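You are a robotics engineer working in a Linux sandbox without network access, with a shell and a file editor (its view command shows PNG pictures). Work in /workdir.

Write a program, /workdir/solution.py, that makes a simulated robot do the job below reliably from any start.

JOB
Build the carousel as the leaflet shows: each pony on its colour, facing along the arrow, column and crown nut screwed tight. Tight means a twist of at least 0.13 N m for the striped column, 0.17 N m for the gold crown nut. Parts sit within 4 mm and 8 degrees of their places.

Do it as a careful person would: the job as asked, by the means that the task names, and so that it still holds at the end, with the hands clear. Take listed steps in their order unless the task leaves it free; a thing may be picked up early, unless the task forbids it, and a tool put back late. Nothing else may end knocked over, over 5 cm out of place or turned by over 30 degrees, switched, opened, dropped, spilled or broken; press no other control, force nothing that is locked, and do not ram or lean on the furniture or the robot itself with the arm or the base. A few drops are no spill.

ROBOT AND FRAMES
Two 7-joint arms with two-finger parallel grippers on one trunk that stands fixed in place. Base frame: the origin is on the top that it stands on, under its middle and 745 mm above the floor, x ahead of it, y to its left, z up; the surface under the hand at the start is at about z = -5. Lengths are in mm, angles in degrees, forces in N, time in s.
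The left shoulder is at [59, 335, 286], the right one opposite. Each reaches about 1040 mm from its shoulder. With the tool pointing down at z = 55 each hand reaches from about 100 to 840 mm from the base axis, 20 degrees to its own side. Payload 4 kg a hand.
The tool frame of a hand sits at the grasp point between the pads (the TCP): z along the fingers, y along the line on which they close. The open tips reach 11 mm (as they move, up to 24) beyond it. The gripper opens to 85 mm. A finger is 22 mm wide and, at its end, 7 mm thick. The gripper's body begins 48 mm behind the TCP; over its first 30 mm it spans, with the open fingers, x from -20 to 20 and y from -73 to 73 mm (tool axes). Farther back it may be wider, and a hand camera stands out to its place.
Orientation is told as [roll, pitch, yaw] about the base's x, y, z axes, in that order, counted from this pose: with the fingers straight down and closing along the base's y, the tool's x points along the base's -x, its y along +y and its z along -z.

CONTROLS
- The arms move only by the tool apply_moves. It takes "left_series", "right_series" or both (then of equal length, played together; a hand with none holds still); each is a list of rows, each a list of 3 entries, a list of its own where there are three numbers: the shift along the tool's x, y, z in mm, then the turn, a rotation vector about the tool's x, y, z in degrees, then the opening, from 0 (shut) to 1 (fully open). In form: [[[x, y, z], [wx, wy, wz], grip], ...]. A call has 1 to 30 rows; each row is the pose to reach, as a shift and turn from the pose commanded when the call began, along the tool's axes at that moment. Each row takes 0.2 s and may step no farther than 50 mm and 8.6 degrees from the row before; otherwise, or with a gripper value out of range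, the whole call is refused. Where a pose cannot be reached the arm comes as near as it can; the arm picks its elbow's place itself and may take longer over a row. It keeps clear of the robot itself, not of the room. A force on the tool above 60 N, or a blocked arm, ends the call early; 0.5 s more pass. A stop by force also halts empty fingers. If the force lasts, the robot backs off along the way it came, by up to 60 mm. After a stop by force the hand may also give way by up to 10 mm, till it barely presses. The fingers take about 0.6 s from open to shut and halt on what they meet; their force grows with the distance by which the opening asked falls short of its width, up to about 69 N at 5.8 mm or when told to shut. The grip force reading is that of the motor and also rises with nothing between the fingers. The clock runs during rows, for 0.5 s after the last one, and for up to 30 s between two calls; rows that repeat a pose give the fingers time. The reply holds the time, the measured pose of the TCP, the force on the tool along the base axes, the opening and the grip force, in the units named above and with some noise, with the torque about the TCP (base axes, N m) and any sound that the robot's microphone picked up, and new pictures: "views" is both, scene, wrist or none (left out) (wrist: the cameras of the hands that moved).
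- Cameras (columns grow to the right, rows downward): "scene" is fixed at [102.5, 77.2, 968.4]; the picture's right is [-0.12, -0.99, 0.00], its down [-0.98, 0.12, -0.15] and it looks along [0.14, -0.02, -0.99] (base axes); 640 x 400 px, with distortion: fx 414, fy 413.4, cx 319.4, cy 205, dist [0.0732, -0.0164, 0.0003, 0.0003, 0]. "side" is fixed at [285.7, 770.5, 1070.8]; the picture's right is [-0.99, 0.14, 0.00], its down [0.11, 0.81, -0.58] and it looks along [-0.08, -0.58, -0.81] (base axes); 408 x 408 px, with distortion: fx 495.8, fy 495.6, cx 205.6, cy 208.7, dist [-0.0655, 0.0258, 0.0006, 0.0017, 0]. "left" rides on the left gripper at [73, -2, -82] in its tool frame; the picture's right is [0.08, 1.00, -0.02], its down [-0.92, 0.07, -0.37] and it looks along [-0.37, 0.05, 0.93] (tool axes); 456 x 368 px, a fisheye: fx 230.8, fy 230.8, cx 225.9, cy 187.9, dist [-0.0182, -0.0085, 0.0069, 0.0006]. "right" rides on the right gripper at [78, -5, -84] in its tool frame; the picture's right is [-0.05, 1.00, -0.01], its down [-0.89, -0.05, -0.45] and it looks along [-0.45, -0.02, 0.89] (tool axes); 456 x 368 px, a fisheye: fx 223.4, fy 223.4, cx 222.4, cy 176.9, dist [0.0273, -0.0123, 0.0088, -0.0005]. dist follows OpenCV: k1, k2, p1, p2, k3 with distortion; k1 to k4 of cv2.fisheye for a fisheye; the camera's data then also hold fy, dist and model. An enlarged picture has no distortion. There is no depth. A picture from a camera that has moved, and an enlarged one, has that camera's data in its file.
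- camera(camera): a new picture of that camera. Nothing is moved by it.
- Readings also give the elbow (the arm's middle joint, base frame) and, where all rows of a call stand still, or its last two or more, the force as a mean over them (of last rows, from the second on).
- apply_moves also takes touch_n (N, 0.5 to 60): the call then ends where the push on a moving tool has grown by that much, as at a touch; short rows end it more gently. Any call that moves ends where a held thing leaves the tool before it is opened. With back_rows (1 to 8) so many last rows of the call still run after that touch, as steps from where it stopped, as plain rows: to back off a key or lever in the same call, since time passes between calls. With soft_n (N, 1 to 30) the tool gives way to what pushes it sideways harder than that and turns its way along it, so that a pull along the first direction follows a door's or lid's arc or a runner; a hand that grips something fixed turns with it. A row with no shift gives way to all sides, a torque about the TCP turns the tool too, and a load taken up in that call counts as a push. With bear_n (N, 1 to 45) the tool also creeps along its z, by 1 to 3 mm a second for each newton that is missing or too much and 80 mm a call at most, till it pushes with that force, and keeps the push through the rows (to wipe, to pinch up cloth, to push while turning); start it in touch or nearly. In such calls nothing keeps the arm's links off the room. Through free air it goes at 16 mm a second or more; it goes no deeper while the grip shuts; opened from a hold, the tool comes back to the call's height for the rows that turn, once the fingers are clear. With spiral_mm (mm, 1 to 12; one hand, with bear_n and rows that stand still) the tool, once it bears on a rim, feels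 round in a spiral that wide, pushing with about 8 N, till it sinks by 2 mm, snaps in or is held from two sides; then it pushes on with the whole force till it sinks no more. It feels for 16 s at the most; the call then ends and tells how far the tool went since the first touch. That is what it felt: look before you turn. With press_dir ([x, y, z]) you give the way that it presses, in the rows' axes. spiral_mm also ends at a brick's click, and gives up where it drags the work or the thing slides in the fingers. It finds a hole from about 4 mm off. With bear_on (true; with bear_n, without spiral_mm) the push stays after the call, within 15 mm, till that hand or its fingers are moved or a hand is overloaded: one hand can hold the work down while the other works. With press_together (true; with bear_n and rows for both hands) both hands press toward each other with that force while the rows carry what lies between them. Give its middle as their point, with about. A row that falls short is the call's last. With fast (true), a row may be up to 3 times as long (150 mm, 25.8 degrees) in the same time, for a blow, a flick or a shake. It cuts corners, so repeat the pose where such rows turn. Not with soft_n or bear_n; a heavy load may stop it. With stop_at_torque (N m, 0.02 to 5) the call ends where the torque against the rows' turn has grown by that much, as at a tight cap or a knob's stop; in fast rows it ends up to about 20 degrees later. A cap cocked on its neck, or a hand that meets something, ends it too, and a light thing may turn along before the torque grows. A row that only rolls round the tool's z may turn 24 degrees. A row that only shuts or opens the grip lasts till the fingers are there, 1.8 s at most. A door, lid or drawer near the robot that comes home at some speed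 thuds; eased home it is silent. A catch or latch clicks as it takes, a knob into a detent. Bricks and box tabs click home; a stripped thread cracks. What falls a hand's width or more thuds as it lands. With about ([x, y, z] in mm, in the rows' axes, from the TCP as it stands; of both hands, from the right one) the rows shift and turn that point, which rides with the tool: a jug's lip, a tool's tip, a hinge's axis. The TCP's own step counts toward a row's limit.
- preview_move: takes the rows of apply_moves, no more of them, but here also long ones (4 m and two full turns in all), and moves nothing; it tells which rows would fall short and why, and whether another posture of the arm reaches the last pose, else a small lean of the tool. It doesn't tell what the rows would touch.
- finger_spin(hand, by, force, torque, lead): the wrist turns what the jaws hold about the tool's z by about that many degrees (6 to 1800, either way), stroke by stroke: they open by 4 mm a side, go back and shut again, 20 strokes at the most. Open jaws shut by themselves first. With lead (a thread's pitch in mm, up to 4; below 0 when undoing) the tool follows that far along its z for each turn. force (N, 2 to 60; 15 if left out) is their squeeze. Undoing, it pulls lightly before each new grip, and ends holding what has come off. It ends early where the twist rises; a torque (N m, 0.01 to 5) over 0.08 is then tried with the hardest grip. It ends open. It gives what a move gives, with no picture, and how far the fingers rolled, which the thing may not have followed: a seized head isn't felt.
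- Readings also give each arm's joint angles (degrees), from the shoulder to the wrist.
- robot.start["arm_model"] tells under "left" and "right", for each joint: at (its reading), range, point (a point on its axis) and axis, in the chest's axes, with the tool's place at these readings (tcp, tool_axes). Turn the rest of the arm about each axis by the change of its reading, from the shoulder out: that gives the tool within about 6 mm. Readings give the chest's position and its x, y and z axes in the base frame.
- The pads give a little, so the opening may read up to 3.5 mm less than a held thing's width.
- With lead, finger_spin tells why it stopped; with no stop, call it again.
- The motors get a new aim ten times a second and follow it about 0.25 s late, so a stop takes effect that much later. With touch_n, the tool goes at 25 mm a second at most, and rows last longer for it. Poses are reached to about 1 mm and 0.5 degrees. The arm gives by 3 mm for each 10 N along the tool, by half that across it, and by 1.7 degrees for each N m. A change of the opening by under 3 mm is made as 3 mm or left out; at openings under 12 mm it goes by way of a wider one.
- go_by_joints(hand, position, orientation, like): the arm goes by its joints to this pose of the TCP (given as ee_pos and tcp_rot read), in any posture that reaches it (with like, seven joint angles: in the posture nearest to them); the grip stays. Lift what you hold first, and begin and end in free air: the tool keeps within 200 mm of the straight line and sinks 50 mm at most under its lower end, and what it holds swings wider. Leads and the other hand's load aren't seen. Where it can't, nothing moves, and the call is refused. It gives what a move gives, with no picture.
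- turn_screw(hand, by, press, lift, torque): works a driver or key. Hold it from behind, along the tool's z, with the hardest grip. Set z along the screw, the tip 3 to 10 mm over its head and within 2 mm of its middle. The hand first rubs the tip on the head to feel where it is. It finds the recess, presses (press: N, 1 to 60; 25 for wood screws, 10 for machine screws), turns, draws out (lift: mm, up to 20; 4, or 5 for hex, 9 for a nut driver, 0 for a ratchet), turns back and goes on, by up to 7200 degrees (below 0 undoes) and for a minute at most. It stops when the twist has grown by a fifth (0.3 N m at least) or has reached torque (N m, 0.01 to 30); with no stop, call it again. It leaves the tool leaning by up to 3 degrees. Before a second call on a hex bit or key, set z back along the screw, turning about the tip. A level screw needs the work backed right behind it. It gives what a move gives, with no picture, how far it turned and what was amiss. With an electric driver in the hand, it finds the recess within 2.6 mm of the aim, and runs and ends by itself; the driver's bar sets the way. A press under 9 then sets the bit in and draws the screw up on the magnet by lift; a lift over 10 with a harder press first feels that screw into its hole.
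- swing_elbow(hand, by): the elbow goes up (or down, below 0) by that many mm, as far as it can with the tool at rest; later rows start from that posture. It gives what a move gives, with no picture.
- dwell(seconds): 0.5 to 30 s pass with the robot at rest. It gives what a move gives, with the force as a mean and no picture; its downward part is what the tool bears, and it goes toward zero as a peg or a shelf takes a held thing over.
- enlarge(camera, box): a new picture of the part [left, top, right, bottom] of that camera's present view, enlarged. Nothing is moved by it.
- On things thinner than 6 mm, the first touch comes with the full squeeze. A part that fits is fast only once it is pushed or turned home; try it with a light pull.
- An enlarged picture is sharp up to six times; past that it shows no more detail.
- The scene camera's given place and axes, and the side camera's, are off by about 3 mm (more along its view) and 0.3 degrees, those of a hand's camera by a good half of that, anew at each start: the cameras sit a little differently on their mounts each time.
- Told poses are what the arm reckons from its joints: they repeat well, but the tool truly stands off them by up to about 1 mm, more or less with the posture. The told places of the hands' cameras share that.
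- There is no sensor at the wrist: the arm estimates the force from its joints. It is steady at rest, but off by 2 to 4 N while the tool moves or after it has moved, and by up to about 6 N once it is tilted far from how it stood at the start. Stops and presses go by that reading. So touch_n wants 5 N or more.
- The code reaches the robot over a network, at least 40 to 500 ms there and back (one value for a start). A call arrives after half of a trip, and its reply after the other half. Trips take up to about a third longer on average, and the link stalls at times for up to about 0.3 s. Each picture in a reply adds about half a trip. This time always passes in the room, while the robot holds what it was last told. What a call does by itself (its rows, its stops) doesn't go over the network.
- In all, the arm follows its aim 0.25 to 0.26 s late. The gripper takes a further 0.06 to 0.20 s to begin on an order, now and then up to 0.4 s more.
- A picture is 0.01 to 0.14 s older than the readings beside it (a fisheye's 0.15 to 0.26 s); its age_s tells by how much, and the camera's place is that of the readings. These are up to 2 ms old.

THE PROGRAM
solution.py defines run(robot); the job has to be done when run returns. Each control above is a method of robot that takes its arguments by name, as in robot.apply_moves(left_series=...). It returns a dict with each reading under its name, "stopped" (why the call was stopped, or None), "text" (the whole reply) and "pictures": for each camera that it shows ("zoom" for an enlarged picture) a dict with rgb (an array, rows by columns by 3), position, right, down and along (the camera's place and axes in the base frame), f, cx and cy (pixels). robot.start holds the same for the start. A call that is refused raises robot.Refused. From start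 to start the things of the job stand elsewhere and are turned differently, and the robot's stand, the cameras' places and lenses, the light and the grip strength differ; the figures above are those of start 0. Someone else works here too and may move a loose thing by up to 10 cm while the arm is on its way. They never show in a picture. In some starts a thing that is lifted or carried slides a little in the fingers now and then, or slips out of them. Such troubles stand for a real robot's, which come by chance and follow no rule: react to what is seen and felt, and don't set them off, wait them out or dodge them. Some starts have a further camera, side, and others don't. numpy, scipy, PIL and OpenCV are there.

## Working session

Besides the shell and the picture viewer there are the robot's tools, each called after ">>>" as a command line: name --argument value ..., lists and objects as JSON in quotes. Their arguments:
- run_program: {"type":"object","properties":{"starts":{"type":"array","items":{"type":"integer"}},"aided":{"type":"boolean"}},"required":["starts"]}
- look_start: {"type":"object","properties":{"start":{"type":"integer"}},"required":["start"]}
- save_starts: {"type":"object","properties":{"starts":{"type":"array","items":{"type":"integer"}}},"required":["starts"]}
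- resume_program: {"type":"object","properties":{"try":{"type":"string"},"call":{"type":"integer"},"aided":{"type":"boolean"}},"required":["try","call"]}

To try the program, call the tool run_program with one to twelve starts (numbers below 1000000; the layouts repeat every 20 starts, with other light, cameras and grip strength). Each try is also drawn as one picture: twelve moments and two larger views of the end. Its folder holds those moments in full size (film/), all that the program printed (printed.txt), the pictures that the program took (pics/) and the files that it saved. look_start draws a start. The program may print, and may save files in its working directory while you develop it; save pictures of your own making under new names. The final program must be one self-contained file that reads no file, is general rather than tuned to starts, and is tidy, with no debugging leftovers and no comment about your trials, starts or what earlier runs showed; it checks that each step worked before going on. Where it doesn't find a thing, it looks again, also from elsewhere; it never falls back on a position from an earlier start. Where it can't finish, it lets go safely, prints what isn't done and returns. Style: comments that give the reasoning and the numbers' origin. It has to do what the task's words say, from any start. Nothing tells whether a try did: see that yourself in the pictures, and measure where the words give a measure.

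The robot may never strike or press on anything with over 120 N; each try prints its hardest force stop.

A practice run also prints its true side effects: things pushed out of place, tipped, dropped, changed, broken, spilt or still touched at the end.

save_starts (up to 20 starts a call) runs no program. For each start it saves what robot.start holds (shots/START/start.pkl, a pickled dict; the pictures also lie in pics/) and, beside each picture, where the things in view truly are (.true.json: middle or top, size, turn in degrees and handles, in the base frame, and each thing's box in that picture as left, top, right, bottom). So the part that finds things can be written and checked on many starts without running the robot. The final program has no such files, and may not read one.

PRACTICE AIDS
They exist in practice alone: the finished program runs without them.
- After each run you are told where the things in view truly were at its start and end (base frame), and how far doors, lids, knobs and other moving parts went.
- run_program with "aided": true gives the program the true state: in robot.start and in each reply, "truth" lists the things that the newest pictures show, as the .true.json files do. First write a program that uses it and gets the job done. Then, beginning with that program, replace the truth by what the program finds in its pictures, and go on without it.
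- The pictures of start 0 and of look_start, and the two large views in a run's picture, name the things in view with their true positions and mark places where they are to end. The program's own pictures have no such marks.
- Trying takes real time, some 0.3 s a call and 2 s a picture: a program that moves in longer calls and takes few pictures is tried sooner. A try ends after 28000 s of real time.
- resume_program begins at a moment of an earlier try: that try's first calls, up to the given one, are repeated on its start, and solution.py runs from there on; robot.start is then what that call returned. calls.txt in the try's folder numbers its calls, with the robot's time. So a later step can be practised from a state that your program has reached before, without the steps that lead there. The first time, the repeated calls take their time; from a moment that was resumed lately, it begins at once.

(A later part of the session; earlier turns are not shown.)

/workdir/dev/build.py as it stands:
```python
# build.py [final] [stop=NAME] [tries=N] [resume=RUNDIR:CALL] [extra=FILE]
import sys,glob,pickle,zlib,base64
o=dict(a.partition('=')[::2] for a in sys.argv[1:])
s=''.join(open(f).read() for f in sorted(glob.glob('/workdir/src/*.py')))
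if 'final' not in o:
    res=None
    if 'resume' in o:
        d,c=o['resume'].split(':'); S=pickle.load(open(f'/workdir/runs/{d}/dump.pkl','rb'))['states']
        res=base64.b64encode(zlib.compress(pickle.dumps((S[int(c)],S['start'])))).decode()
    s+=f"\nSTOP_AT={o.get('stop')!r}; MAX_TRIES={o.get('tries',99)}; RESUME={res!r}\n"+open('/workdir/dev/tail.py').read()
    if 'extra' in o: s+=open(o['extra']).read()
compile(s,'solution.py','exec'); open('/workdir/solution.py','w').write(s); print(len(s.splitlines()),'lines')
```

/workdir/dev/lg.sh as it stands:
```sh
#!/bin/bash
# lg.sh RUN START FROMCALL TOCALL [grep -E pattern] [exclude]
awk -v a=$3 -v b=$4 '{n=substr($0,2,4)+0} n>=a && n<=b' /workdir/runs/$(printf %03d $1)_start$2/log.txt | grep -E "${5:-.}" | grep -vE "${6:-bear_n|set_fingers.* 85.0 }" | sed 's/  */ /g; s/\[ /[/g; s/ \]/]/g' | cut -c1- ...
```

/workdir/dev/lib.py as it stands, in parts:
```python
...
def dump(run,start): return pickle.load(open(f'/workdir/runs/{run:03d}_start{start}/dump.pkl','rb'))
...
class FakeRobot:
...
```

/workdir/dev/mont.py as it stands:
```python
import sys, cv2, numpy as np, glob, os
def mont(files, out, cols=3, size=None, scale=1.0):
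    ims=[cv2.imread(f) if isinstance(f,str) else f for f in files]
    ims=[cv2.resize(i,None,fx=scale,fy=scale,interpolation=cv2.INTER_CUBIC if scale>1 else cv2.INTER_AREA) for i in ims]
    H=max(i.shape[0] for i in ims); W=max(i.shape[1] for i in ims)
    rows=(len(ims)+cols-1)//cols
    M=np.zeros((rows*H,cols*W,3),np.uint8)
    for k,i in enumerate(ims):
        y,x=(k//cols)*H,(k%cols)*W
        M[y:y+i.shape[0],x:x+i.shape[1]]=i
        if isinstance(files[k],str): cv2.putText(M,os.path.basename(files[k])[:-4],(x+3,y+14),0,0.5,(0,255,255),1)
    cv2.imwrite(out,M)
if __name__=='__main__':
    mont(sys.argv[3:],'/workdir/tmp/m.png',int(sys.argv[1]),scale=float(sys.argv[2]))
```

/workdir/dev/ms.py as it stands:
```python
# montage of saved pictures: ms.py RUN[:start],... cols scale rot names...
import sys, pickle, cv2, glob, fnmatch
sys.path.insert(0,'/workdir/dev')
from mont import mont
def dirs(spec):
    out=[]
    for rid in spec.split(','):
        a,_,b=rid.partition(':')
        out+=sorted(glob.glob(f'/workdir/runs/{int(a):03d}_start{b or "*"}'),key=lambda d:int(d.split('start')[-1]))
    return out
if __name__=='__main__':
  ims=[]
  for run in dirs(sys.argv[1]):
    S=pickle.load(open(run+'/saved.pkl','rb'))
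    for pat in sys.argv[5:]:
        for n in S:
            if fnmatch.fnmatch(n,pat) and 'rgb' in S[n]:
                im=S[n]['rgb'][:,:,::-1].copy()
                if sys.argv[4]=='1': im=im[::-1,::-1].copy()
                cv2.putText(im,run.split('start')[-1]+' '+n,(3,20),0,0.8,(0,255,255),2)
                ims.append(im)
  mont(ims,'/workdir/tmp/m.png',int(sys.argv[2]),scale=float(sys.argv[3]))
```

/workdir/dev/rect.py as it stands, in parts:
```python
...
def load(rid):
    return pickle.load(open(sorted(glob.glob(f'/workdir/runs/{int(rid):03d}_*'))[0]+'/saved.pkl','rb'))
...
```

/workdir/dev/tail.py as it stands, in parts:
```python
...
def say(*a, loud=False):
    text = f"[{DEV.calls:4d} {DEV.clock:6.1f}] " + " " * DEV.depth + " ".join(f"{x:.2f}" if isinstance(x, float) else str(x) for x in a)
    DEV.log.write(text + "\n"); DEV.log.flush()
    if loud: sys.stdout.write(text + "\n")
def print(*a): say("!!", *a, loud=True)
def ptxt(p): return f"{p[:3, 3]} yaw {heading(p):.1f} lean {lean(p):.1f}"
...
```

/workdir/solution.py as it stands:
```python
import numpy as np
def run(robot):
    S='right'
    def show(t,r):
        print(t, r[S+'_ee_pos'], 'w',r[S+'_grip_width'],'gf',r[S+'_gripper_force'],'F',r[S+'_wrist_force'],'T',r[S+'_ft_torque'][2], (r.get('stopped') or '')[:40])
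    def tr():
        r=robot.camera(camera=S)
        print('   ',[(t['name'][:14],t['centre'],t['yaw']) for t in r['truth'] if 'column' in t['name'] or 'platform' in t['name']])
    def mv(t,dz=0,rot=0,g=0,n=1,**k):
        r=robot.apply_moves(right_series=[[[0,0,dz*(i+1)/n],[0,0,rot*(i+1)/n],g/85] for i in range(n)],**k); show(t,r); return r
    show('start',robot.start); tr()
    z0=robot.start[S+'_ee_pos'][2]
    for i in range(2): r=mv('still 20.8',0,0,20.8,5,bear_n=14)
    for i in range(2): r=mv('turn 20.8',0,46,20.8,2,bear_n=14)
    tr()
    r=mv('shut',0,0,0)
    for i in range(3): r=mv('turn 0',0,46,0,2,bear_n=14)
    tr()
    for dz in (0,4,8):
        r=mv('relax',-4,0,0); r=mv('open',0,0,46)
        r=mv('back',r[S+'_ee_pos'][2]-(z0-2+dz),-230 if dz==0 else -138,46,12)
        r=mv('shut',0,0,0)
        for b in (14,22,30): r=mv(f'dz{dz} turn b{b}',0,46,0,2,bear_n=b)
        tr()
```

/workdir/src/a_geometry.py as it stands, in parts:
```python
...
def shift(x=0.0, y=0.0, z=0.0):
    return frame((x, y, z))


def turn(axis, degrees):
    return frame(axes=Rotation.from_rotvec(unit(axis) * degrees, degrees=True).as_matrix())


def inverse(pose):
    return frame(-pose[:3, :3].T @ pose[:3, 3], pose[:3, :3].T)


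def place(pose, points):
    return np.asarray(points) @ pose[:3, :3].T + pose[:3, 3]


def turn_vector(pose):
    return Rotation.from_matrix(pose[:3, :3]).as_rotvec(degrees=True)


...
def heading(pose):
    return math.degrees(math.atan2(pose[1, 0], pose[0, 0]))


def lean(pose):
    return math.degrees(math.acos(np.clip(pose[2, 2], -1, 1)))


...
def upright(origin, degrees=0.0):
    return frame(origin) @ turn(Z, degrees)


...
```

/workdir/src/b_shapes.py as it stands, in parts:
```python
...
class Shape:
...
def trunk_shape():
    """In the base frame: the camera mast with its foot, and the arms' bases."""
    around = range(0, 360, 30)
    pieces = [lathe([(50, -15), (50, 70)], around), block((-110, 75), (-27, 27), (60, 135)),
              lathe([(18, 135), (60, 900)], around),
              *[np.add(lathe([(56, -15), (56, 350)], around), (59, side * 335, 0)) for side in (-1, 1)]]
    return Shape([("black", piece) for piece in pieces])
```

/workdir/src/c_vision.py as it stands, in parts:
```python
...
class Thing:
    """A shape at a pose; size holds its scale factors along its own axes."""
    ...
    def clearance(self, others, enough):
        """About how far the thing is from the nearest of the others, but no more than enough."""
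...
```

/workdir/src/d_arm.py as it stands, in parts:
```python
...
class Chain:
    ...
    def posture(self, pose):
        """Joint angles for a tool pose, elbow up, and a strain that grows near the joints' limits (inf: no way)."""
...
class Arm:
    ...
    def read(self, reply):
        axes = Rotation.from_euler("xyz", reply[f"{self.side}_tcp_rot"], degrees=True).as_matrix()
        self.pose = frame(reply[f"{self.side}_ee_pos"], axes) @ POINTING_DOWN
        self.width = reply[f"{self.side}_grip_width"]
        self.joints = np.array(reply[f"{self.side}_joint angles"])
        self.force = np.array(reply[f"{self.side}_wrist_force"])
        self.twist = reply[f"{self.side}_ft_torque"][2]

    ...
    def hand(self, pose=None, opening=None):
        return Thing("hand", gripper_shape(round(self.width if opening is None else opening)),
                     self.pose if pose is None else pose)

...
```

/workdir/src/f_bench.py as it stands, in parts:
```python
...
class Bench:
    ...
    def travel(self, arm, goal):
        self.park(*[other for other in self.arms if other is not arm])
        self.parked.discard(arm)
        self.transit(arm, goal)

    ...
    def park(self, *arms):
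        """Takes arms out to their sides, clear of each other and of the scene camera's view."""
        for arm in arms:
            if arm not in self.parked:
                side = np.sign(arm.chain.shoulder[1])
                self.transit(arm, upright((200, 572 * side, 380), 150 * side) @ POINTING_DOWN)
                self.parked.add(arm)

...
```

```bash
cd /workdir && cat dev/tplan.py; cat dev/lib.py | head -70; python3 - <<'E'
import json,glob,numpy as np
for s in range(20):
    T={}
    for f in glob.glob(f'/workdir/shots/{s}/pics/*.true.json'):
        d=json.load(open(f)); d=d if isinstance(d,list) else d.get('things',d)
        for t in d: T[t['name']]=t
    b=T['green work board']; a=np.radians(b['yaw']); R=np.array([[np.cos(a),np.sin(a)],[-np.sin(a),np.cos(a)]])
    o=f"{s:2d} board {b['centre']} {b['yaw']:.0f}"
    for k in ('gold crown nut','blue pennant'):
        t=T.get(k)
        if t: o+=f" | {k[-4:]} {np.array(t['centre']).astype(int)} b{(R@(np.array(t['centre'])-b['centre'])[:2]).astype(int)} t{t['tilt']}"
    print(o)
E
```

```text
exec(open('/workdir/dev/lib.py').read())
KEY = {"nut": "crown nut", "board": "work board", "platform": "carousel platform", "column": "striped column", "canopy": "striped canopy", "pennant": "blue pennant"}
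def layout(s,rng):
    T={}
    for f in glob.glob(f'/workdir/shots/{s}/pics/*.true.json'):
        for t in json.load(open(f))['things']: T[t['name']]=t
    g=lambda n: next((t for k,t in T.items() if KEY.get(n,n.replace(' pony',' carousel pony')) in k),None)
    j=Job(FakeRobot(s)); sx=g('board')['size'][0]/660; j.size=np.array([sx,sx,g('column')['size'][2]/130]); j.parked=set(j.arms)
    zb=g('column')['centre'][2]-65*j.size[2]
    j.poses['board']=upright([*g('board')['centre'][:2],zb],g('board')['yaw'])
    for n in PARTS:
        t=g(n)
        if t is None: continue
        R=upright((0,0,0),t['yaw'])
        if t['tilt']>30: R=upright((0,0,0),rng.uniform(0,360))@turn(X,min(t['tilt'],115)*rng.choice([-1,1]))
        th=j.thing(n,R); P=frame(t['centre']-th.middle)@R
        if t['tilt']>30:
            b=j.thing('board').to_own(np.array(t['centre'])); fl=zb-(0 if abs(b[0])<330 and abs(b[1])<140 else 5.7)
            P[2,3]+=fl-j.thing(n,P).to_base(th.shape.corners)[:,2].min()
        j.poses[n]=P
    return j
def ptxt(p): return f"{p[:3,3].round()} y{heading(p):.0f} l{180-lean(p):.0f}"
if __name__=='__main__':
  rng=np.random.default_rng(int(sys.argv[1]))
  for s in eval(sys.argv[2]):
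    j=layout(s,rng); out=[]
    for n in SEATS:
        for k in range(4):
            if n not in j.poses: break
            th=j.thing(n); t0=time.time(); c=th.to_base(th.shape.corners)
            try: j.vantage(th.middle,165+np.ptp(c[:,2])/2,(-60,60),c[::5],n)
            except Setback: out.append('NOLOOK')
            t1=time.time()
            off=inverse(j.goal(SEATS[n]))@th.pose
            p=j.choose(th,off); t2=time.time()
            if p is None: out.append(f'{n[:3]}:NOPLAN({t2-t1:.0f}s)'); break
            g=j.goal(p.seat)
            out.append(f'{n[:3]}:{p.arm.side[0]}{180-lean(th.pose@p.hold):.0f}>{p.seat.base[:2]}{"_" if lean(g)>30 else ""}'+(f'({t2-t1:.0f}s)' if t2-t1>2.5 else '')+(f'h{p.grip.height}' if n=='pennant' else ''))
            j.poses[n]=g@turn(Z,p.seat.sweep*(n=='pennant'))
            if p.seat.base!='board' and (n!='pennant' or abs(wrap(heading(j.poses[n])-heading(j.goal(SEATS[n]))))<7): break
        j.poses[n]=j.goal(SEATS[n])@shift(z=-THREAD*(n in TIGHT)); j.built.append(n)
    print(s,' '.join(out),flush=True)
import os; os.environ["OMP_NUM_THREADS"]=os.environ["OPENBLAS_NUM_THREADS"]="1"
import sys,glob,pickle,time,json
sys.path.insert(0,'/workdir/dev')
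from mont import mont
from ms import dirs
for _f in sorted(glob.glob('/workdir/src/*.py')): exec(compile(open(_f).read(),_f,'exec'))
np.set_printoptions(precision=2,suppress=True,linewidth=200)
def data(spec='9,10'):
    return {int(d.split('start')[-1]):pickle.load(open(d+'/saved.pkl','rb')) for d in dirs(spec)}
def TR(S,key):
    for p in S.values():
        for t in p.get('truth') or p.get('readings',{}).get('truth',[]):
            if key in t['name']: return t
def sizes(S):
    sx=TR(S,'board')['size'][0]/660; sz=TR(S,'column')['size'][2]/130
    return np.array([sx,sx,sz])
def mkview(p,off=(0,0,0)):
    if p.get('tool') is None: return View(p)
    return View(p,p['tool'][:3,:3]@np.array(off,float),[Thing('hand',gripper_shape(round(p['width'])),p['tool'])])
def overlay(view,things,text='',k=2,others=(),gain=1.0,spacing=1.0):
    im=cv2.resize(np.clip(view.rgb[:,:,::-1]*gain,0,255).astype(np.uint8),None,fx=k,fy=k,interpolation=cv2.INTER_CUBIC)
    for th in things:
        P,N,col,_=th.outline(view,spacing,[o for o in others if o.name!=th.name])
        if not len(P): continue
        w=max(0.3,0.7*view.grain(P.mean(0))); off,ev=edges_across(view,P,N,col,3*w+1); E=(ev*np.exp(-0.5*(off/w)**2)).max(1)
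        for (u,v),e in zip((view.pixels(P)+0.5)*k-0.5,E):
            cv2.circle(im,(int(u*8),int(v*8)),8,(255,255,0) if e>0.5 else (0,0,255),-1,cv2.LINE_AA,3)
    cv2.putText(im,text,(3,int(12*k)),0,0.45*k,(0,255,255),max(1,int(k)))
    return im
def truepose(S,key,shape):
    t=TR(S,key); sz=sizes(S)
    mid=(shape.corners.min(0)+shape.corners.max(0))/2*sz
    return upright(t['centre'],t['yaw'])@frame(-mid)
def dump(run,start): return pickle.load(open(f'/workdir/runs/{run:03d}_start{start}/dump.pkl','rb'))
def dview(p):
    p=dict(p,rgb=cv2.imdecode(p['rgb'],1))
    return View(p,p['offset'],[Thing('hand',gripper_shape(round(p['width'])),p['tool'])] if p['tool'] is not None else [])
class FakeRobot:
    class Refused(Exception): pass
    def __init__(s,start): s.start=pickle.load(open(f'/workdir/shots/{start%20}/start.pkl','rb'))
def fakejob(start,st):
    j=Job(FakeRobot(start)); j.poses,j.size,j.built=dict(st['poses']),st['size'],list(st['built']); return j
 0 board [312.0, 77.0, 4.0] -80 |  nut [ 200 -169   11] b[ 222 -153] t0 | nant [320 253   4] b[-171   38] t87
 1 board [354.0, 15.0, 6.0] -79 |  nut [250 -86  15] b[  79 -121] t90 | nant [282 314   3] b[-307  -13] t81
 2 board [336.0, 2.0, 3.0] -81 |  nut [ 164 -126    6] b[  99 -189] t90 | nant [264 330  -2] b[-335  -19] t81
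 3 board [287.0, 14.0, 0.0] -86 |  nut [ 191 -211    9] b[ 217 -111] t90 | nant [273 333  -3] b[-319    8] t81
 4 board [288.0, -106.0, 6.0] -98 |  nut [ 116 -207    7] b[ 123 -156] t113 | nant [389 103   5] b[-221   70] t87
 5 board [317.0, -65.0, 2.0] -87 |  nut [ 120 -122    6] b[  46 -199] t88 | nant [454  62  -1] b[-119  143] t87
 6 board [314.0, -39.0, 4.0] -100 |  nut [ 143 -267   13] b[ 254 -128] t90 | nant [469 141   2] b[-204  121] t90
 7 board [317.0, -53.0, 7.0] -76 |  nut [ 144 -111   11] b[  14 -181] t87 | nant [210 251   5] b[-320  -30] t87
 8 board [328.0, 9.0, 4.0] -76 |  nut [ 314 -289   14] b[285 -85] t90 | nant [350 179   3] b[-159   62] t87
 9 board [309.0, 70.0, 2.0] -78 |  nut [201 -15  11] b[  60 -123] t90 | nant [379 212   1] b[-124   97] t87
10 board [332.0, 101.0, 7.0] -78 |  nut [243 -96  17] b[ 174 -128] t90 | nant [280 421   5] b[-323   15] t87
11 board [283.0, 93.0, 1.0] -82 |  nut [ 313 -198   10] b[292 -10] t87 | nant [274 417  -4] b[-322   36] t81
12 board [325.0, -75.0, 5.0] -93 |  nut [  73 -195    9] b[ 133 -245] t87 | nant [480 204   1] b[-286  140] t90
13 board [303.0, -43.0, 9.0] -60 |  nut [ 423 -348   18] b[324 -48] t90 | nant [272 228   8] b[-250  108] t87
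14 board [353.0, -23.0, 6.0] -82 |  nut [166 -92  10] b[  42 -194] t88 | nant [424 287   5] b[-297  113] t90
15 board [331.0, 18.0, 0.0] -96 |  nut [  85 -108    3] b[ 151 -231] t89 | nant [448 246  -1] b[-238   92] t87
16 board [297.0, -26.0, 5.0] -94 |  nut [ 173 -233   15] b[ 215 -109] t90 | nant [419 235   4] b[-268  103] t87
17 board [332.0, -33.0, 8.0] -98 |  nut [ 175 -174   17] b[ 161 -135] t90 | nant [390 306   4] b[-343   10] t87
18 board [273.0, -26.0, 1.0] -89 |  nut [  39 -113    4] b[  82 -235] t89 | nant [252 220   0] b[-246  -16] t87
19 board [243.0, -53.0, 8.0] -81 |  nut [  98 -100   12] b[  23 -150] t87 | nant [333 243   5] b[-278  135] t98
```

```bash
cd /workdir && cat > tmp/x.py <<'E'

def run(robot):
    job=Job(robot); job.park(*job.arms)
    rng=np.random.default_rng(int(abs(robot.start['left_ee_pos'][0])*10))
    res=[]; t0=time.time()
    for arm in job.arms:
        job.poses['board']=upright((320,0,-30),-90)
        for yaw in range(0,360,45):
            g=upright((200,-90,200),yaw)@POINTING_DOWN
            try: job.travel(arm,g)
            except Setback as e: say('no',arm.side,yaw,e); continue
            n=0
            for k in range(3000):
                p=upright((rng.uniform(20,170),rng.uniform(-280,20),20),yaw+rng.uniform(-25,25))@turn(Y,rng.choice([0,0,0,15,-15,30,-30,45,-45]))@POINTING_DOWN
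                q,s=arm.chain.posture(p)
                if s==math.inf or abs(q[6]-arm.joints[6])>120: continue
                c=arm.hand(p,50).clearance([job.trunk],100)
                if c<-10 or c>70: continue
                st=inverse(arm.pose)@p; st1=inverse(arm.pose)@shift(z=120)@p
                r=robot.preview_move(**{arm.side+'_series':[[s_[:3,3].tolist(),turn_vector(s_).tolist(),50/85] for s_ in (st1,st)]})
                res.append((arm.side,p,q,c,r['text'])); n+=1
                if n>=22: break
    pickle.dump(res,open('prev.pkl','wb'))
    for r in res[::25]: sys.stdout.write(f"{r[0]} {ptxt(r[1])} c={r[3]:.0f} {r[4][:300]}\n")
E
python3 dev/build.py extra=tmp/x.py
```

```text
1547 lines
```

>>> run_program --starts '[18,15]' --aided true

```text
start 18: the program ran to its end; ended at 129 s after 371 calls; force stops 0; side effects: none; picture: runs/015_start18/film.png
truly, at the start (base frame, mm): pink carousel pony middle [196.0, 134.0, 48.0], turned -89.0 degrees; teal carousel pony middle [194.0, 232.0, 48.0], turned -89.0 degrees; purple carousel pony middle [277.0, 234.0, 48.0], turned -89.0 degrees; yellow carousel pony middle [279.0, 136.0, 48.0], turned -89.0 degrees; striped canopy middle [323.0, -206.0, 21.0], turned 48.0 degrees; blue pennant middle [252.0, 220.0, 0.0], turned -25.0 degrees; striped column middle [193.0, -175.0, 65.0], turned -52.0 degrees; gold crown nut middle [39.0, -113.0, 4.0], turned 71.0 degrees; carousel leaflet middle [538.0, 32.0, 124.0], turned -90.0 degrees; toilet roll middle [538.0, 426.0, 40.0], turned 147.0 degrees; skittle middle [235.0, 435.0, 70.0], turned -32.0 degrees; carousel platform middle [253.0, -27.0, 15.0], turned -89.0 degrees; green work board middle [273.0, -26.0, 1.0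], turned -89.0 degrees
truly, at the end (base frame, mm): pink carousel pony middle [196.0, 134.0, 48.0], turned -89.0 degrees; teal carousel pony middle [194.0, 232.0, 48.0], turned -89.0 degrees; purple carousel pony middle [277.0, 234.0, 48.0], turned -89.0 degrees; yellow carousel pony middle [279.0, 136.0, 48.0], turned -89.0 degrees; striped canopy middle [323.0, -206.0, 21.0], turned 48.0 degrees; blue pennant middle [252.0, 220.0, 0.0], turned -25.0 degrees; striped column middle [193.0, -175.0, 65.0], turned -52.0 degrees; gold crown nut middle [39.0, -113.0, 4.0], turned 71.0 degrees; carousel platform middle [253.0, -27.0, 15.0], turned -89.0 degrees; green work board middle [273.0, -26.0, 1.0], turned -89.0 degrees; skittle middle [235.0, 435.0, 70.0], turned -32.0 degrees; carousel leaflet middle [538.0, 32.0, 124.0], turned -90.0 degrees; jacket middle [-187.0, 746.0, 313.0], turned 6.0 degrees
left [142.  -87.5  20. ] yaw 173.5 lean 165.0 c=1 every row is in reach
left [169.1 -79.1  20. ] yaw -143.8 lean 150.0 c=22 every row is in reach
left [123.4 -92.8  20. ] yaw -95.3 lean 180.0 c=28 every row is in reach
left [ 138.4 -171.5   20. ] yaw -62.1 lean 165.0 c=35 every row is in reach
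left [  52.3 -161.6   20. ] yaw -20.1 lean 135.0 c=20 every row is in reach
left [ 62.9 -86.   20. ] yaw 28.8 lean 180.0 c=-8 left hand would fall short: row 2 (row 2: the arm would meet the robot's body; short by 36.0 mm and 0.0 degrees; no clear posture reaches the last pose from here; it does with the tool turned by [26.0, 14.0, 0.0] degrees about the base axes)
left [167.5 -86.9  20. ] yaw 67.7 lean 165.0 c=35 every row is in reach
left [  31.4 -210.7   20. ] yaw 152.2 lean 180.0 c=20 every row is in reach
right [163.7 -30.4  20. ] yaw -137.9 lean 150.0 c=38 every row is in reach
right [141.2 -37.2  20. ] yaw -82.0 lean 180.0 c=5 every row is in reach
right [138.5 -24.9  20. ] yaw -63.4 lean 180.0 c=10 every row is in reach
right [140.6 -52.7  20. ] yaw -16.6 lean 180.0 c=14 every row is in reach
right [165.4 -12.4  20. ] yaw 63.8 lean 180.0 c=21 every row is in reach
right [151.4 -21.4  20. ] yaw 70.0 lean 150.0 c=20 every row is in reach
right [169.5 -45.8  20. ] yaw 133.9 lean 135.0 c=55 every row is in reach

start 15: the program ran to its end; ended at 218 s after 371 calls; force stops 0; side effects: none; picture: runs/015_start15/film.png
truly, at the start (base frame, mm): pink carousel pony middle [356.0, 172.0, 45.0], turned -96.0 degrees; teal carousel pony middle [276.0, 180.0, 45.0], turned -96.0 degrees; purple carousel pony middle [365.0, 265.0, 45.0], turned -96.0 degrees; yellow carousel pony middle [286.0, 273.0, 45.0], turned -96.0 degrees; striped canopy middle [343.0, -204.0, 19.0], turned 110.0 degrees; blue pennant middle [448.0, 246.0, -1.0], turned -115.0 degrees; striped column middle [235.0, -131.0, 61.0], turned -109.0 degrees; gold crown nut middle [85.0, -108.0, 3.0], turned -173.0 degrees; water jug middle [525.0, 475.0, 56.0], turned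 -90.0 degrees; carousel leaflet middle [584.0, -26.0, 123.0], turned -93.0 degrees; carousel platform middle [313.0, 20.0, 13.0], turned -96.0 degrees; green work board middle [331.0, 18.0, 0.0], turned -96.0 degrees; pink t-shirt middle [315.0, -458.0, 22.0], its own corners (two of the hem, then the upper outer ends) [[312.0, -537.0, -8.0], [311.0, -464.0, -8.0], [418.0, -418.0, -8.0], [233.0, -505.0, -8.0]], the middle of its top edge [346.0, -377.0, -5.0], 20% lying open
truly, at the end (base frame, mm): pink carousel pony middle [356.0, 172.0, 45.0], turned -96.0 degrees; teal carousel pony middle [276.0, 180.0, 45.0], turned -96.0 degrees; purple carousel pony middle [365.0, 265.0, 45.0], turned -96.0 degrees; yellow carousel pony middle [286.0, 273.0, 45.0], turned -96.0 degrees; striped canopy middle [343.0, -204.0, 19.0], turned 110.0 degrees; blue pennant middle [448.0, 246.0, -1.0], turned -115.0 degrees; striped column middle [235.0, -131.0, 61.0], turned -109.0 degrees; gold crown nut middle [85.0, -108.0, 3.0], turned -173.0 degrees; carousel platform middle [313.0, 20.0, 13.0], turned -96.0 degrees; green work board middle [331.0, 18.0, 0.0], turned -96.0 degrees; carousel leaflet middle [584.0, -26.0, 123.0], turned -93.0 degrees; pink t-shirt middle [315.0, -458.0, 22.0], its own corners (two of the hem, then the upper outer ends) [[312.0, -537.0, -8.0], [311.0, -464.0, -8.0], [418.0, -418.0, -8.0], [233.0, -505.0, -8.0]], the middle of its top edge [346.0, -377.0, -5.0], 20% lying open
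left [  57.1 -174.6   20. ] yaw -175.6 lean 180.0 c=35 every row is in reach
left [  23.3 -173.6   20. ] yaw -148.3 lean 180.0 c=39 every row is in reach
left [ 74.3 -75.9  20. ] yaw -88.3 lean 165.0 c=16 every row is in reach
left [ 37.9 -86.1  20. ] yaw -24.0 lean 150.0 c=6 every row is in reach
left [  66.2 -147.4   20. ] yaw 22.2 lean 135.0 c=32 every row is in reach
left [154.6 -40.2  20. ] yaw 60.7 lean 180.0 c=13 every row is in reach
left [108.2 -64.9  20. ] yaw 78.7 lean 180.0 c=-2 every row is in reach
left [ 154.2 -204.    20. ] yaw 155.1 lean 165.0 c=35 every row is in reach
right [  49.4 -178.8   20. ] yaw -137.3 lean 150.0 c=43 every row is in reach
right [167.9 -79.1  20. ] yaw -78.1 lean 165.0 c=27 every row is in reach
right [155.8  14.3  20. ] yaw -27.1 lean 165.0 c=3 every row is in reach
right [ 22.6 -90.6  20. ] yaw -2.4 lean 135.0 c=-3 right hand would fall short: row 2 (row 2: the arm would meet the robot's body; short by 46.0 mm and 0.0 degrees; no clear posture reaches the last pose from here)
right [154.7 -41.5  20. ] yaw 40.9 lean 135.0 c=35 every row is in reach
right [ 132.  -128.1   20. ] yaw 94.3 lean 165.0 c=1 every row is in reach
right [  91.2 -176.    20. ] yaw 158.7 lean 135.0 c=33 every row is in reach
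```

```bash
cd /workdir && cat > tmp/a.py <<'E'
exec(open('/workdir/dev/lib.py').read())
import re
j=Job(FakeRobot(18))
R=[r for s in (18,15) for r in pickle.load(open(f'/workdir/runs/015_start{s}/prev.pkl','rb'))]
print(len(R),sum('short' in r[4] for r in R))
T=trunk_shape(); parts=[Thing('t',Shape([p]),np.eye(4)) for p in T.pieces]
for side,p,q,c,t in sorted(R,key=lambda r:-r[3]):
    if 'short' in t and c>-1:
        a=j.arms[side=='right']; h=a.hand(p,50)
        cs=[min(a.hand(shift(z=z)@p,50).clearance([x],100) for z in (0,40,80,120)) for x in parts]
        w=place(p,-a.chain.hand*Z)
        print(side[0],p[:2,3].round(),f'y{heading(p):.0f} l{180-lean(p):.0f} c{c:.0f}',np.array(cs).astype(int),'wr',w.astype(int),q.astype(int)[[0,1,3,5]],re.findall(r'row (\d): (.{0,42}?); short by (\d+)',t)[0])
import collections
print(collections.Counter((int(r[3]//5*5),'short' in r[4]) for r in R))
E
python3 tmp/a.py | sed 's/  */ /g; s/the arm would meet //' | cut -c1-200; grep "^\[.*no " runs/015_start1*/log.txt
```

```text
704 46
r [ 148. -270.] y103 l45 c12 [ 59 34 25 9 100] wr [ 99 -56 238] [ 81 51 138 36] ('2', "the robot's body", '103')
l [ 105. -211.] y176 l0 c7 [ 91 100 100 7 100] wr [ 104 -211 329] [77 50 85 45] ('2', "the robot's body", '86')
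l [ 54. -90.] y-135 l45 c7 [ 7 15 29 60 100] wr [-100 -244 238] [121 68 71 82] ('2', "the robot's body", '34')
l [ 166. -270.] y-84 l0 c6 [100 100 100 5 100] wr [ 166 -270 329] [79 57 68 54] ('1', "the robot's body", '3')
l [ 98. -212.] y169 l0 c6 [ 88 98 100 5 100] wr [ 98 -212 329] [78 50 85 45] ('1', "the robot's body", '7')
l [ 144. -245.] y-45 l30 c6 [100 80 45 4 100] wr [ 33 -136 288] [ 76 51 102 40] ('1', "the robot's body", '10')
r [ 150. -263.] y-48 l45 c6 [100 100 100 4 100] wr [ 296 -426 238] [-22 52 141 32] ('1', "the robot's body", '21')
l [ 94. -165.] y-63 l45 c5 [ 68 72 100 5 100] wr [ 194 -359 238] [ 78 79 34 110] ('1', 'joint 6 at its end (1 is at the shoulder)', '3')
l [ 75. -207.] y158 l0 c4 [ 85 81 83 4 100] wr [ 75 -206 329] [80 50 86 44] ('1', "the robot's body", '4')
l [ 87. -238.] y-37 l45 c4 [ 59 56 59 3 100] wr [ -87 -105 238] [124 57 103 24] ('1', "the robot's body", '11')
l [ 93. -252.] y73 l15 c4 [ 80 70 84 3 100] wr [ 115 -175 318] [83 48 93 25] ('1', 'the other arm', '6')
l [ 91. -214.] y-169 l0 c3 [100 100 100 3 100] wr [ 91 -213 329] [79 51 85 45] ('2', "the robot's body", '118')
r [ 37. -123.] y-36 l30 c2 [ 1 5 3 77 100] wr [-87 -31 288] [127 43 128 35] ('1', "the robot's body", '29')
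r [ 57. -135.] y-22 l45 c1 [ 1 12 19 77 100] wr [-146 -53 238] [144 53 125 41] ('1', "the robot's body", '45')
l [ 90. -256.] y73 l15 c1 [ 81 73 84 0 100] wr [ 113 -178 318] [83 48 92 25] ('1', 'the other arm', '10')
l [ 132. -257.] y155 l30 c1 [100 100 100 0 100] wr [ 272 -322 288] [71 71 42 87] ('1', "the robot's body", '17')
r [ 85. -235.] y151 l45 c1 [ 63 55 81 0 100] wr [-105 -127 238] [129 51 140 33] ('1', "the robot's body", '15')
l [ 73. -65.] y-112 l30 c-0 [ 0 7 20 23 100] wr [ 13 -208 288] [81 56 86 73] ('2', "the robot's body", '40')
l [ 119. -196.] y-91 l0 c-1 [ 92 100 100 0 100] wr [ 118 -196 329] [75 49 88 43] ('1', 'the other arm', '5')
Counter({(15, False): 79, (25, False): 77, (20, False): 63, (10, False): 57, (5, False): 54, (0, False): 47, (35, False): 42, (40, False): 41, (30, False): 40, (-5, False): 37, (-10, False): 37, (45, 
```

```bash
cd /workdir && grep -n "advance" runs/013_start3/log.txt | awk '{printf "%s %s %s;", $2,$5,$6}'; echo; c=$(grep "advance canopy" runs/013_start3/log.txt | head -1 | cut -c2-5); dev/lg.sh 13 3 $c $((c+48)) . "set_fingers.* 85.0 |calibrate|stopped: stopped|measure board|spot ->|swing" | cut -c1-170; grep -h "misfit" runs/013_start[02345]/log.txt | sed 's/  */ /g; s/\[ /[/g' | awk -F'misfit ->' '{print $2}' | grep -E "\[-?[0-9]\.[0-9]? -?[0-9]\.[0-9]? " | sort | sed 's/ lean / l/; s/ yaw / y/' | tr '\n' ';'
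```

```text
91 column ;175 column ;182 teal pony;210 teal pony;219 purple pony;246 purple pony;253 pink pony;279 pink pony;286 yellow pony;312 yellow pony;319 canopy ;466 canopy ;611 canopy ;637 canopy ;
[319 581.5] fit#78 measure yellow pony m=0.71 moved [-0. -0. 0.] [262.7 63.1 0.8] yaw -176.6 lean 0.2 | err [-1.1 0.2 -1.5] yaw 0 tilt 0 age 0
[319 581.5] measure -> True size [0.963 0.963 1.024]
[319 581.5] fit#80 misfit platform m=0.88 moved [-0.1 0.4 -0.3] [266.3 12.4 18.3] yaw -86.3 lean 0.0 | err [-0.7 0.4 0.1] yaw -0 tilt 0 age 0
[319 581.5] misfit -> yellow pony [0.4 0.2 -2.2] yaw -0.3 lean 0.2
[319 581.5] advance canopy
[319 581.5] measure canopy
[327 600.8] fit#81 measure canopy m=0.61 moved [0. -0. -0.] [339.3 -160.1 -3.8] yaw 24.8 lean 0.3 | err [-0.6 0.9 -0.8] yaw -60 tilt 0 age 0
[327 600.8] fit#82 measure canopy m=0.61 moved [-0. -0. -0.] [339.3 -160.1 -3.8] yaw 24.8 lean 0.3 | err [-0.6 0.9 -0.8] yaw -60 tilt 0 age 0
[327 600.8] fit#83 measure canopy m=0.61 moved [-0. -0. -0.] [339.3 -160.1 -3.8] yaw 24.8 lean 0.3 | err [-0.6 0.9 -0.8] yaw -60 tilt 0 age 0
[327 600.8] measure -> True size [0.963 0.963 1.024]
[327 600.8] misfit -> canopy [176.8 61.8 -98.5] yaw 111.1 lean 0.3
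[327 600.8] plan -> right h37 tool [339.6 -160.1 51.7] yaw 129.8 lean 179.7 to column tool [266.3 12.4 150.1] yaw 138.7 lean 180.0 cpu 48
[327 600.8] grasp 
[328 606.0] set_fingers -> right 47.6 reads 48.0
[331 612.7] fit#85 sight canopy m=0.90 moved [0.3 -0.6 0.8] [339.6 -160.7 -3.] yaw 24.9 lean 0.2 | err [-0.3 0.3 0.] yaw -60 tilt 0 age 0
[331 612.7] fit#86 sight canopy m=0.90 moved [-1.9 1.6 0.8] [339.6 -160.7 -3.] yaw 24.9 lean 0.2 | err [-0.3 0.3 0.] yaw -60 tilt 0 age 0
[332 614.0] slide {'touch_n': 7.0} left [0.4 -0.3 0.3] [339.6 -160.4 81.1] yaw 129.8 lean 179.7 F [0.2 -0.1 1.8] T 0.00 w 48.0
[333 615.8] slide {'touch_n': 7.0} left [-0.4 -0.5 -0.1] [340.3 -160.2 55.6] yaw 129.8 lean 179.7 F [-0.8 0.5 1.6] T -0.01 w 48.0
[335 618.2] set_fingers -> right 23.4 reads 30.4
[335 618.2] put 
[340 623.9] fit#87 aim column m=0.52 moved [0.7 -1.3 0.] [267. 11.1 19.] yaw -86.9 lean 0.0 | err [-0. -0.9 -1.4] yaw -127 tilt 0 age 0
[340 623.9] fit#88 aim column m=0.52 moved [0.7 1.2 0.] [267. 11.1 19.] yaw -86.8 lean 0.0 | err [-0. -0.9 -1.4] yaw -127 tilt 0 age 0
[343 629.9] fit#89 aim canopy m=0.87 moved [-0.2 -0.7 -0.] [266.4 11.1 160.3] yaw 33.0 lean 0.2 | err [-0.5 0.1 0.3] yaw -60 tilt 0 age 0
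[343 629.9] fit#90 aim canopy m=0.87 moved [1.2 -2. -2.] [266.4 11.1 160.3] yaw 33.0 lean 0.1 | err [-0.5 0.1 0.3] yaw -60 tilt 0 age 0
[344 631.3] slide {'touch_n': 7.0} left [-0.5 0.2 -0.1] [268.4 10.9 204.6] yaw 138.2 lean 179.9 F [-0.6 -0.6 -0.6] T 0.05 w 30.4
[345 632.0] slide {'touch_n': 7.0} left [0.8 0.5 -0.4] [267.1 10.6 203.4] yaw 138.2 lean 179.9 F [-0.3 0.1 -0.2] T 0.03 w 30.4
[346 632.8] slide {'touch_n': 7.0} left [-0.8 -0.2 0.2] [268.7 11.3 201.3] yaw 138.2 lean 179.5 F [-0.3 0.1 0.] T -0.04 w 30.4
[347 635.0] slide {'touch_n': 7.0} left [-0.1 0.1 -47.1] [268. 11. 189.5] yaw 138.2 lean 179.5 F [-1.2 -0.2 -0.4] T -0.04 w 29.1
[349 636.7] slide {'touch_n': 7.0} left [-0.1 -0.7 -0.6] [270.6 11.8 205.1] yaw 138.2 lean 179.9 F [0.2 -0.9 -0.8] T -0.03 w 29.1
[350 637.5] slide {'touch_n': 7.0} left [0.6 0.3 0.7] [269.9 10.8 202.3] yaw 138.2 lean 179.9 F [0.6 -1. -0.2] T 0.06 w 29.1
[351 638.2] slide {'touch_n': 7.0} left [-0.5 -0. -0.3] [271. 11.1 201.8] yaw 138.6 lean 179.6 F [0.1 -0.9 0.5] T 0.01 w 29.1
[352 639.4] slide {'touch_n': 7.0} left [-0.5 0.1 -59.4] [271. 11. 201.8] yaw 138.5 lean 179.8 F [0.1 -1. 1.5] T 0.00 w 29.1
[354 640.9] slide {'touch_n': 7.0} left [0.1 -0.3 0.3] [269.1 13.6 204.2] yaw 138.5 lean 179.7 F [0.6 -0.6 -0.4] T -0.01 w 29.1
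[355 641.7] slide {'touch_n': 7.0} left [0.1 0.8 0.3] [269.1 12.5 202.7] yaw 138.0 lean 179.7 F [-0.7 0.1 -0.9] T -0.02 w 29.1
[356 642.4] slide {'touch_n': 7.0} left [0.5 -0.1 -0.7] [268.7 13.4 202.2] yaw 138.5 lean 179.7 F [-0.6 0.1 -0.4] T -0.01 w 29.1
[357 643.7] slide {'touch_n': 7.0} left [0.4 -0.2 -59.4] [268.8 13.5 201.8] yaw 138.5 lean 179.8 F [-0.8 0. 1.1] T 0.03 w 29.1
[359 645.2] slide {'touch_n': 7.0} left [0.2 0.4 -0.2] [266.4 12.9 204.7] yaw 138.0 lean 179.8 F [-0.9 0.2 -0.7] T -0.02 w 29.1
[360 646.0] slide {'touch_n': 7.0} left [-0.3 -0.4 0.5] [266.9 13.7 202.5] yaw 138.5 lean 179.8 F [-0.9 0.3 -0.2] T -0.04 w 29.1
[361 646.7] slide {'touch_n': 7.0} left [-0.2 -0.3 -0.8] [266.8 13.6 202.3] yaw 138.5 lean 179.7 F [-1.1 0.2 -0.2] T -0.04 w 29.1
[362 648.1] slide {'touch_n': 7.0} left [-0.1 -0.4 -59.5] [266.7 13.7 201.9] yaw 138.5 lean 179.8 F [-1.5 -0.2 1.3] T -0.01 w 29.1
[364 649.6] slide {'touch_n': 7.0} left [0.3 -0.9 0.2] [265. 12. 204.3] yaw 138.0 lean 179.7 F [-0.5 0.7 -0.6] T -0.04 w 29.1
[365 650.3] slide {'touch_n': 7.0} left [-0.4 1.1 -0.3] [265.7 10. 203.3] yaw 138.0 lean 179.7 F [-0.6 1.7 0.] T -0.05 w 29.1
[366 651.1] slide {'touch_n': 7.0} left [0.2 -0.1 -0.3] [265.1 11.2 201.8] yaw 138.5 lean 179.7 F [-0.5 1.2 1.] T -0.04 w 29.1
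[367 652.3] slide {'touch_n': 7.0} left [0.1 -0. -59.4] [265.2 11.1 201.8] yaw 138.5 lean 179.8 F [-0.9 0.7 1.8] T -0.08 w 29.1
 canopy [-1.4 -0.4 1.2] y179.6 l0.1; canopy [0.2 -0.1 1.6] y120.0 l0.2; canopy [0.2 -0.1 2.4] y120.3 l0.1; canopy [0.3 0.1 1.7] y120.4 l0.2; column [-0. 0.1 -6.9] y69.0 l0.0; column [-0. 0.1 -7.7] y-134.3 l0.1; column [-0.1 0. -2.5] y94.8 l0.1; column [0. -0. -7.3] y-143.6 l0.2; column [0. 0.1 -7.3] y28.8 l0.1; column [0.1 0.1 -7.2] y-134.1 l0.3; nut [0.2 -0.1 -8.6] y-2.3 l0.4; nut [0.9 -0.2 -8.1] y82.2 l1.0; pennant [-0.4 -0.1 -3.4] y-0.1 l2.4; pennant [-0.5 -0.3 -3.2] y-0.5 l2.1; pennant [0.2 0.6 -3. ] y-105.9 l2.9; pink pony [-0. -0.1 -2.5] y0.1 l1.5; pink pony [-0.2 0. -2.1] y0.2 l1.9; pink pony [-0.3 -0.1 -2.1] y0.2 l1.9; pink pony [-0.3 -0.3 -2.2] y0.2 l2.2; pink pony [0.2 -0.2 -2. ] y-0.3 l0.4; purple pony [-0.2 -0.4 -2.3] y0.2 l2.3; purple pony [-0.2 0.2 -2.1] y-0.1 l1.9; purple pony [0.1 0. -2.1] y1.6 l1.0; purple pony [0.2 -0.1 -2.1] y0.0 l0.7; purple pony [0.2 -0.5 -2.3] y0.0 l1.9; teal pony [-0. -0.7 -2.3] y-0.2 l2.2; teal pony [-0.1 -0.5 -1.9] y0.1 l1.3; teal pony [-0.2 0.2 -2.1] y0.2 l2.1; teal pony [-0.3 -0.3 -2.1] y0.3 l2.0; teal pony [0.2 0.2 -2.4] y0.1 l0.6; yellow pony [-0.4 0.2 -2. ] y-0.2 l2.2; yellow pony [-0.4 0.2 -2.3] y-0.2 l2.1; yellow pony [0. 0.2 -2.3] y-1.7 l0.4; yellow pony [0.4 0.2 -2.2] y-0.3 l0.2; yellow pony [0.5 -0.7 -2.4] y-0.1 l1.1;
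```

```bash
cd /workdir && dev/lg.sh 13 2 410 520 . "set_fingers.* 85.0 |calibrate|stopped: stopped|measure board|spot ->|swing" | cut -c1-170
```

```text
[411 758.0] set_fingers -> right 43.0 reads 42.8
[411 758.0] set_fingers -> right 43.0 reads 42.8
[412 759.7] advance nut
[412 759.7] measure nut
[419 767.1] fit#91 measure nut m=0.68 moved [-0.1 0. 0.1] [318.9 -1. 146.8] yaw 31.5 lean 0.4 | err [-0. -0.1 -1.6] yaw 144 tilt 0 age 0
[419 767.1] measure -> True size [0.946 0.946 1.039]
[419 767.1] fit#93 misfit canopy m=0.76 moved [0. -0.8 -0.9] [318.7 -1.1 100.8] yaw 33.8 lean 0.0 | err [-0.3 -0.1 -0.9] yaw 60 tilt 0 age 0
[419 767.1] misfit -> nut [0.2 -0.1 -8.6] yaw -2.3 lean 0.4
[419 767.1] advance pennant
[419 767.1] measure pennant
[427 786.5] fit#94 measure pennant m=0.19 moved [-0.3 0.4 0.] [260. 309.4 2.5] yaw 6.4 lean 0.6 | err [7.2 -17.1 35.2] yaw -16 tilt 81 age 0
[427 786.5] fit#95 measure pennant m=0.74 moved [-0. 0. -0.1] [241.3 350.7 -3.7] yaw 21.8 lean 81.3 | err [-0.1 -0.8 -0.3] yaw -0 tilt 81 age 0
[427 786.5] measure -> True size [0.946 0.946 1.039]
[427 786.5] misfit -> pennant [131.5 335.4 -171.3] yaw -12.0 lean 81.3
[427 786.5] plan -> left h22 tool [253.4 324.3 20.8] yaw -65.5 lean 143.7 to nut tool [316.7 18.6 200.] yaw -84.4 lean 135.0 cpu 34
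[427 786.5] grasp 
[428 790.0] set_fingers -> left 13.0 reads 12.9
[431 793.7] fit#97 sight pennant m=0.68 moved [-0.3 0.8 0.1] [241. 351.5 -3.5] yaw 22.1 lean 81.5 | err [-0.4 0. -0.2] yaw 0 tilt 81 age 0
[431 793.7] fit#98 sight pennant m=0.68 moved [1.9 -1.3 0.1] [241. 351.6 -3.5] yaw 22.1 lean 81.5 | err [-0.4 0.1 -0.2] yaw 0 tilt 81 age 0
[432 795.6] slide {'touch_n': 7.0} left [-0.1 -0.3 0.1] [253.3 325.3 40.5] yaw -65.5 lean 143.7 F [1.5 2.1 0.4] T 0.25 w 12.9
[433 797.2] slide {'touch_n': 7.0} left [0.1 -0.5 0.2] [253.1 325.5 23.7] yaw -65.6 lean 143.3 F [0.8 3.1 0.9] T 0.15 w 12.9
[434 799.3] slide {'touch_n': 7.0} left [0.4 0.2 -0.9] [252.8 324.8 19.8] yaw -65.4 lean 143.6 F [1.2 2.7 4.4] T -0.02 w 12.9
[435 800.6] set_fingers -> left 0.0 reads 5.5
[435 800.6] put 
[440 813.5] fit#99 aim pennant m=0.37 moved [0.6 1.2 -0.8] [318. -0.7 197.6] yaw -7.3 lean 3.8 | err [1.1 0. -1.6] yaw -2 tilt 0 age 0
[440 813.5] fit#100 aim pennant m=0.42 moved [-0.1 0.1 -0.7] [317.8 -0.4 189.1] yaw -8.3 lean 3.5 | err [0.5 -1. -9.9] yaw -3 tilt 0 age 0
[440 813.5] fit#101 aim nut m=0.24 moved [0.1 0.1 0.] [318.8 -1. 146.8] yaw 33.5 lean 0.0 | err [-0.2 0. -1.6] yaw 145 tilt 0 age 0
[440 813.5] fit#102 aim nut m=0.24 moved [0.1 0.1 0.] [318.8 -1. 146.8] yaw 33.5 lean 0.0 | err [-0.2 0. -1.6] yaw 145 tilt 0 age 0
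[440 813.5] plan -> left h22 tool [317.4 17.6 230.] yaw -84.4 lean 135.1 to board tool [394.4 203.8 39.9] yaw 110.5 lean 132.8 cpu 35
[440 813.5] put 
[442 815.7] withdraw 
[442 815.7] release 
[443 817.4] EXTRA heard thud
[443 817.4] SOUND heard: thud
[443 817.4] set_fingers -> left 13.0 reads 12.9
[443 817.4] set_fingers -> left 13.0 reads 12.9
[444 819.2] !! it found no way there; nothing moved
[444 819.2] measure canopy
[451 834.2] fit#103 measure canopy m=0.80 moved [0. 0. 0.] [319.1 0.3 100.8] yaw 33.8 lean 0.1 | err [0.1 1.3 -0.9] yaw 60 tilt 0 age 0
[451 834.2] measure -> True size [0.946 0.946 1.039]
[451 834.2] advance pennant
[451 834.2] measure pennant
[457 842.1] fit#105 measure pennant m=0.15 moved [0.1 0.3 -0.3] [328.5 -0.1 204.7] yaw -9.4 lean 7.9 | err [69.4 82.4 231.6] yaw -66 tilt 87 age 0
[457 842.1] fit#106 measure pennant m=0.00 moved [0. 0. 0.] [281.4 131.3 -23.] yaw -69.2 lean 86.8 | err [-17.2 195.9 -23.2] yaw -126 tilt 87 age 0
[457 842.1] fit#107 measure pennant m=0.25 moved [-1.4 1.3 2.] [457.2 97.2 56.5] yaw 10.1 lean 86.5 | err [189. 215.3 56.] yaw -47 tilt 87 age 0
[457 842.1] measure -> False size [0.946 0.946 1.039]
[459 845.4] measure pennant
[465 853.5] fit#108 measure pennant m=0.24 moved [-0.8 0.3 0.2] [281.8 -103.9 3.3] yaw 177.3 lean 18.7 | err [-9. -25.3 28.2] yaw 120 tilt 87 age 0
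[465 853.5] fit#109 measure pennant m=0.84 moved [-0. -0. 0.] [242. -78.8 2.4] yaw 57.1 lean 87.7 | err [-0.1 0. 0.1] yaw 0 tilt 87 age 0
[465 853.5] measure -> True size [0.946 0.946 1.039]
[465 853.5] misfit -> pennant [-108.1 -23. -165.2] yaw 23.3 lean 87.7
[465 853.5] plan -> right h53 tool [295.8 -113.2 24.8] yaw -32.6 lean 137.3 to nut tool [305.9 15.2 232.2] yaw -48.3 lean 135.0 cpu 40
[465 853.5] grasp 
[466 856.3] set_fingers -> right 19.0 reads 19.1
[472 878.1] fit#111 sight pennant m=0.75 moved [-1. 0.7 0.1] [241.1 -78. 2.5] yaw 56.8 lean 87.8 | err [-1.1 0.7 0.2] yaw -0 tilt 87 age 0
[472 878.1] fit#112 sight pennant m=0.74 moved [3.2 -1.4 0.] [240.8 -77.8 2.4] yaw 56.7 lean 87.8 | err [-1.4 0.9 0.1] yaw -0 tilt 87 age 0
[473 880.0] slide {'touch_n': 7.0} left [0.2 -0.7 0.1] [294.4 -112.1 44.4] yaw -32.4 lean 137.2 F [-1.5 2.9 1.8] T 0.26 w 19.1
[474 881.5] slide {'touch_n': 7.0} left [-0.2 -0.1 0.3] [294.8 -112.7 27.5] yaw -32.4 lean 137.2 F [-1.3 1.4 0.1] T 0.19 w 19.1
[475 883.7] slide {'touch_n': 7.0} left [-0.8 0.1 -1.3] [295.4 -112.9 24.1] yaw -32.4 lean 137.3 F [0.9 -0.3 6.4] T 0.09 w 19.1
[476 885.0] set_fingers -> right 4.3 reads 11.3
[476 885.0] put 
[481 897.4] fit#113 aim pennant m=0.60 moved [0.3 0.2 0.6] [319.9 1.2 198.1] yaw 33.8 lean 0.6 | err [0.1 1.2 -1.1] yaw -0 tilt 1 age 0
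[481 897.4] fit#114 aim pennant m=0.60 moved [0.3 0.2 0.6] [319.9 1.2 198.1] yaw 33.8 lean 0.6 | err [0.1 1.2 -1.1] yaw -0 tilt 1 age 0
[481 897.4] fit#115 aim nut m=0.62 moved [0.5 0.1 0.] [319.6 0.4 146.8] yaw 33.9 lean 0.0 | err [0.6 1.4 -1.6] yaw 146 tilt 0 age 0
[481 897.4] fit#116 aim nut m=0.62 moved [0.5 0.1 0.] [319.6 0.4 146.8] yaw 33.9 lean 0.0 | err [0.6 1.4 -1.6] yaw 146 tilt 0 age 0
[482 899.2] slide {'touch_n': 7.0} left [0.4 0.5 0.1] [305.9 14.5 251.1] yaw -48.0 lean 135.1 F [-1.5 2. 0.8] T 0.14 w 11.3
[483 900.1] slide {'touch_n': 7.0} left [-0.2 -0.5 -0.7] [306.5 15.5 250.4] yaw -47.0 lean 135.1 F [-1. 1.5 0.5] T -0.02 w 11.3
[484 901.1] slide {'touch_n': 7.0} left [0.3 0.2 0.4] [306. 14.8 247.8] yaw -48.0 lean 135.1 F [-1.1 1.7 0.8] T 0.20 w 11.3
[485 906.7] slide {'touch_n': 7.0} left [-0.1 -0.1 -3.4] [306.4 15.1 228.1] yaw -48.0 lean 135.1 F [-0.2 -0.5 3.3] T 0.19 w 11.3
[485 906.7] withdraw 
[485 906.7] release 
[487 908.7] set_fingers -> right 19.0 reads 18.4
[487 908.7] set_fingers -> right 19.0 reads 18.4
[488 910.3] advance pennant
[488 910.3] measure pennant
[495 919.2] fit#117 measure pennant m=0.56 moved [0. -0. 0.] [319. 0.2 164.9] yaw 33.1 lean 2.1 | err [0.4 0.8 1.1] yaw 0 tilt 2 age 0
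[495 919.2] fit#118 measure pennant m=0.00 moved [0.3 -0.2 -0.1] [342.2 84.5 26.9] yaw -156.3 lean 1.3 | err [3.3 73.4 -136.4] yaw 171 tilt 2 age 0
[495 919.2] fit#119 measure pennant m=0.00 moved [-0. -0.1 0.] [223.8 -0.6 -5.5] yaw 175.4 lean 0.1 | err [-116.5 -5.7 -168.9] yaw 142 tilt 2 age 0
[495 919.2] measure -> True size [0.946 0.946 1.039]
[495 919.2] fit#121 misfit nut m=0.53 moved [-0.4 0.3 0.5] [319.2 0.8 147.3] yaw 33.6 lean 0.0 | err [0.2 1.8 -1.1] yaw 146 tilt 0 age 0
[495 919.2] misfit -> pennant [-0.5 -0.3 -3.2] yaw -0.5 lean 2.1
[495 919.2] built 8 tries 17 cpu 42 pics 75
```

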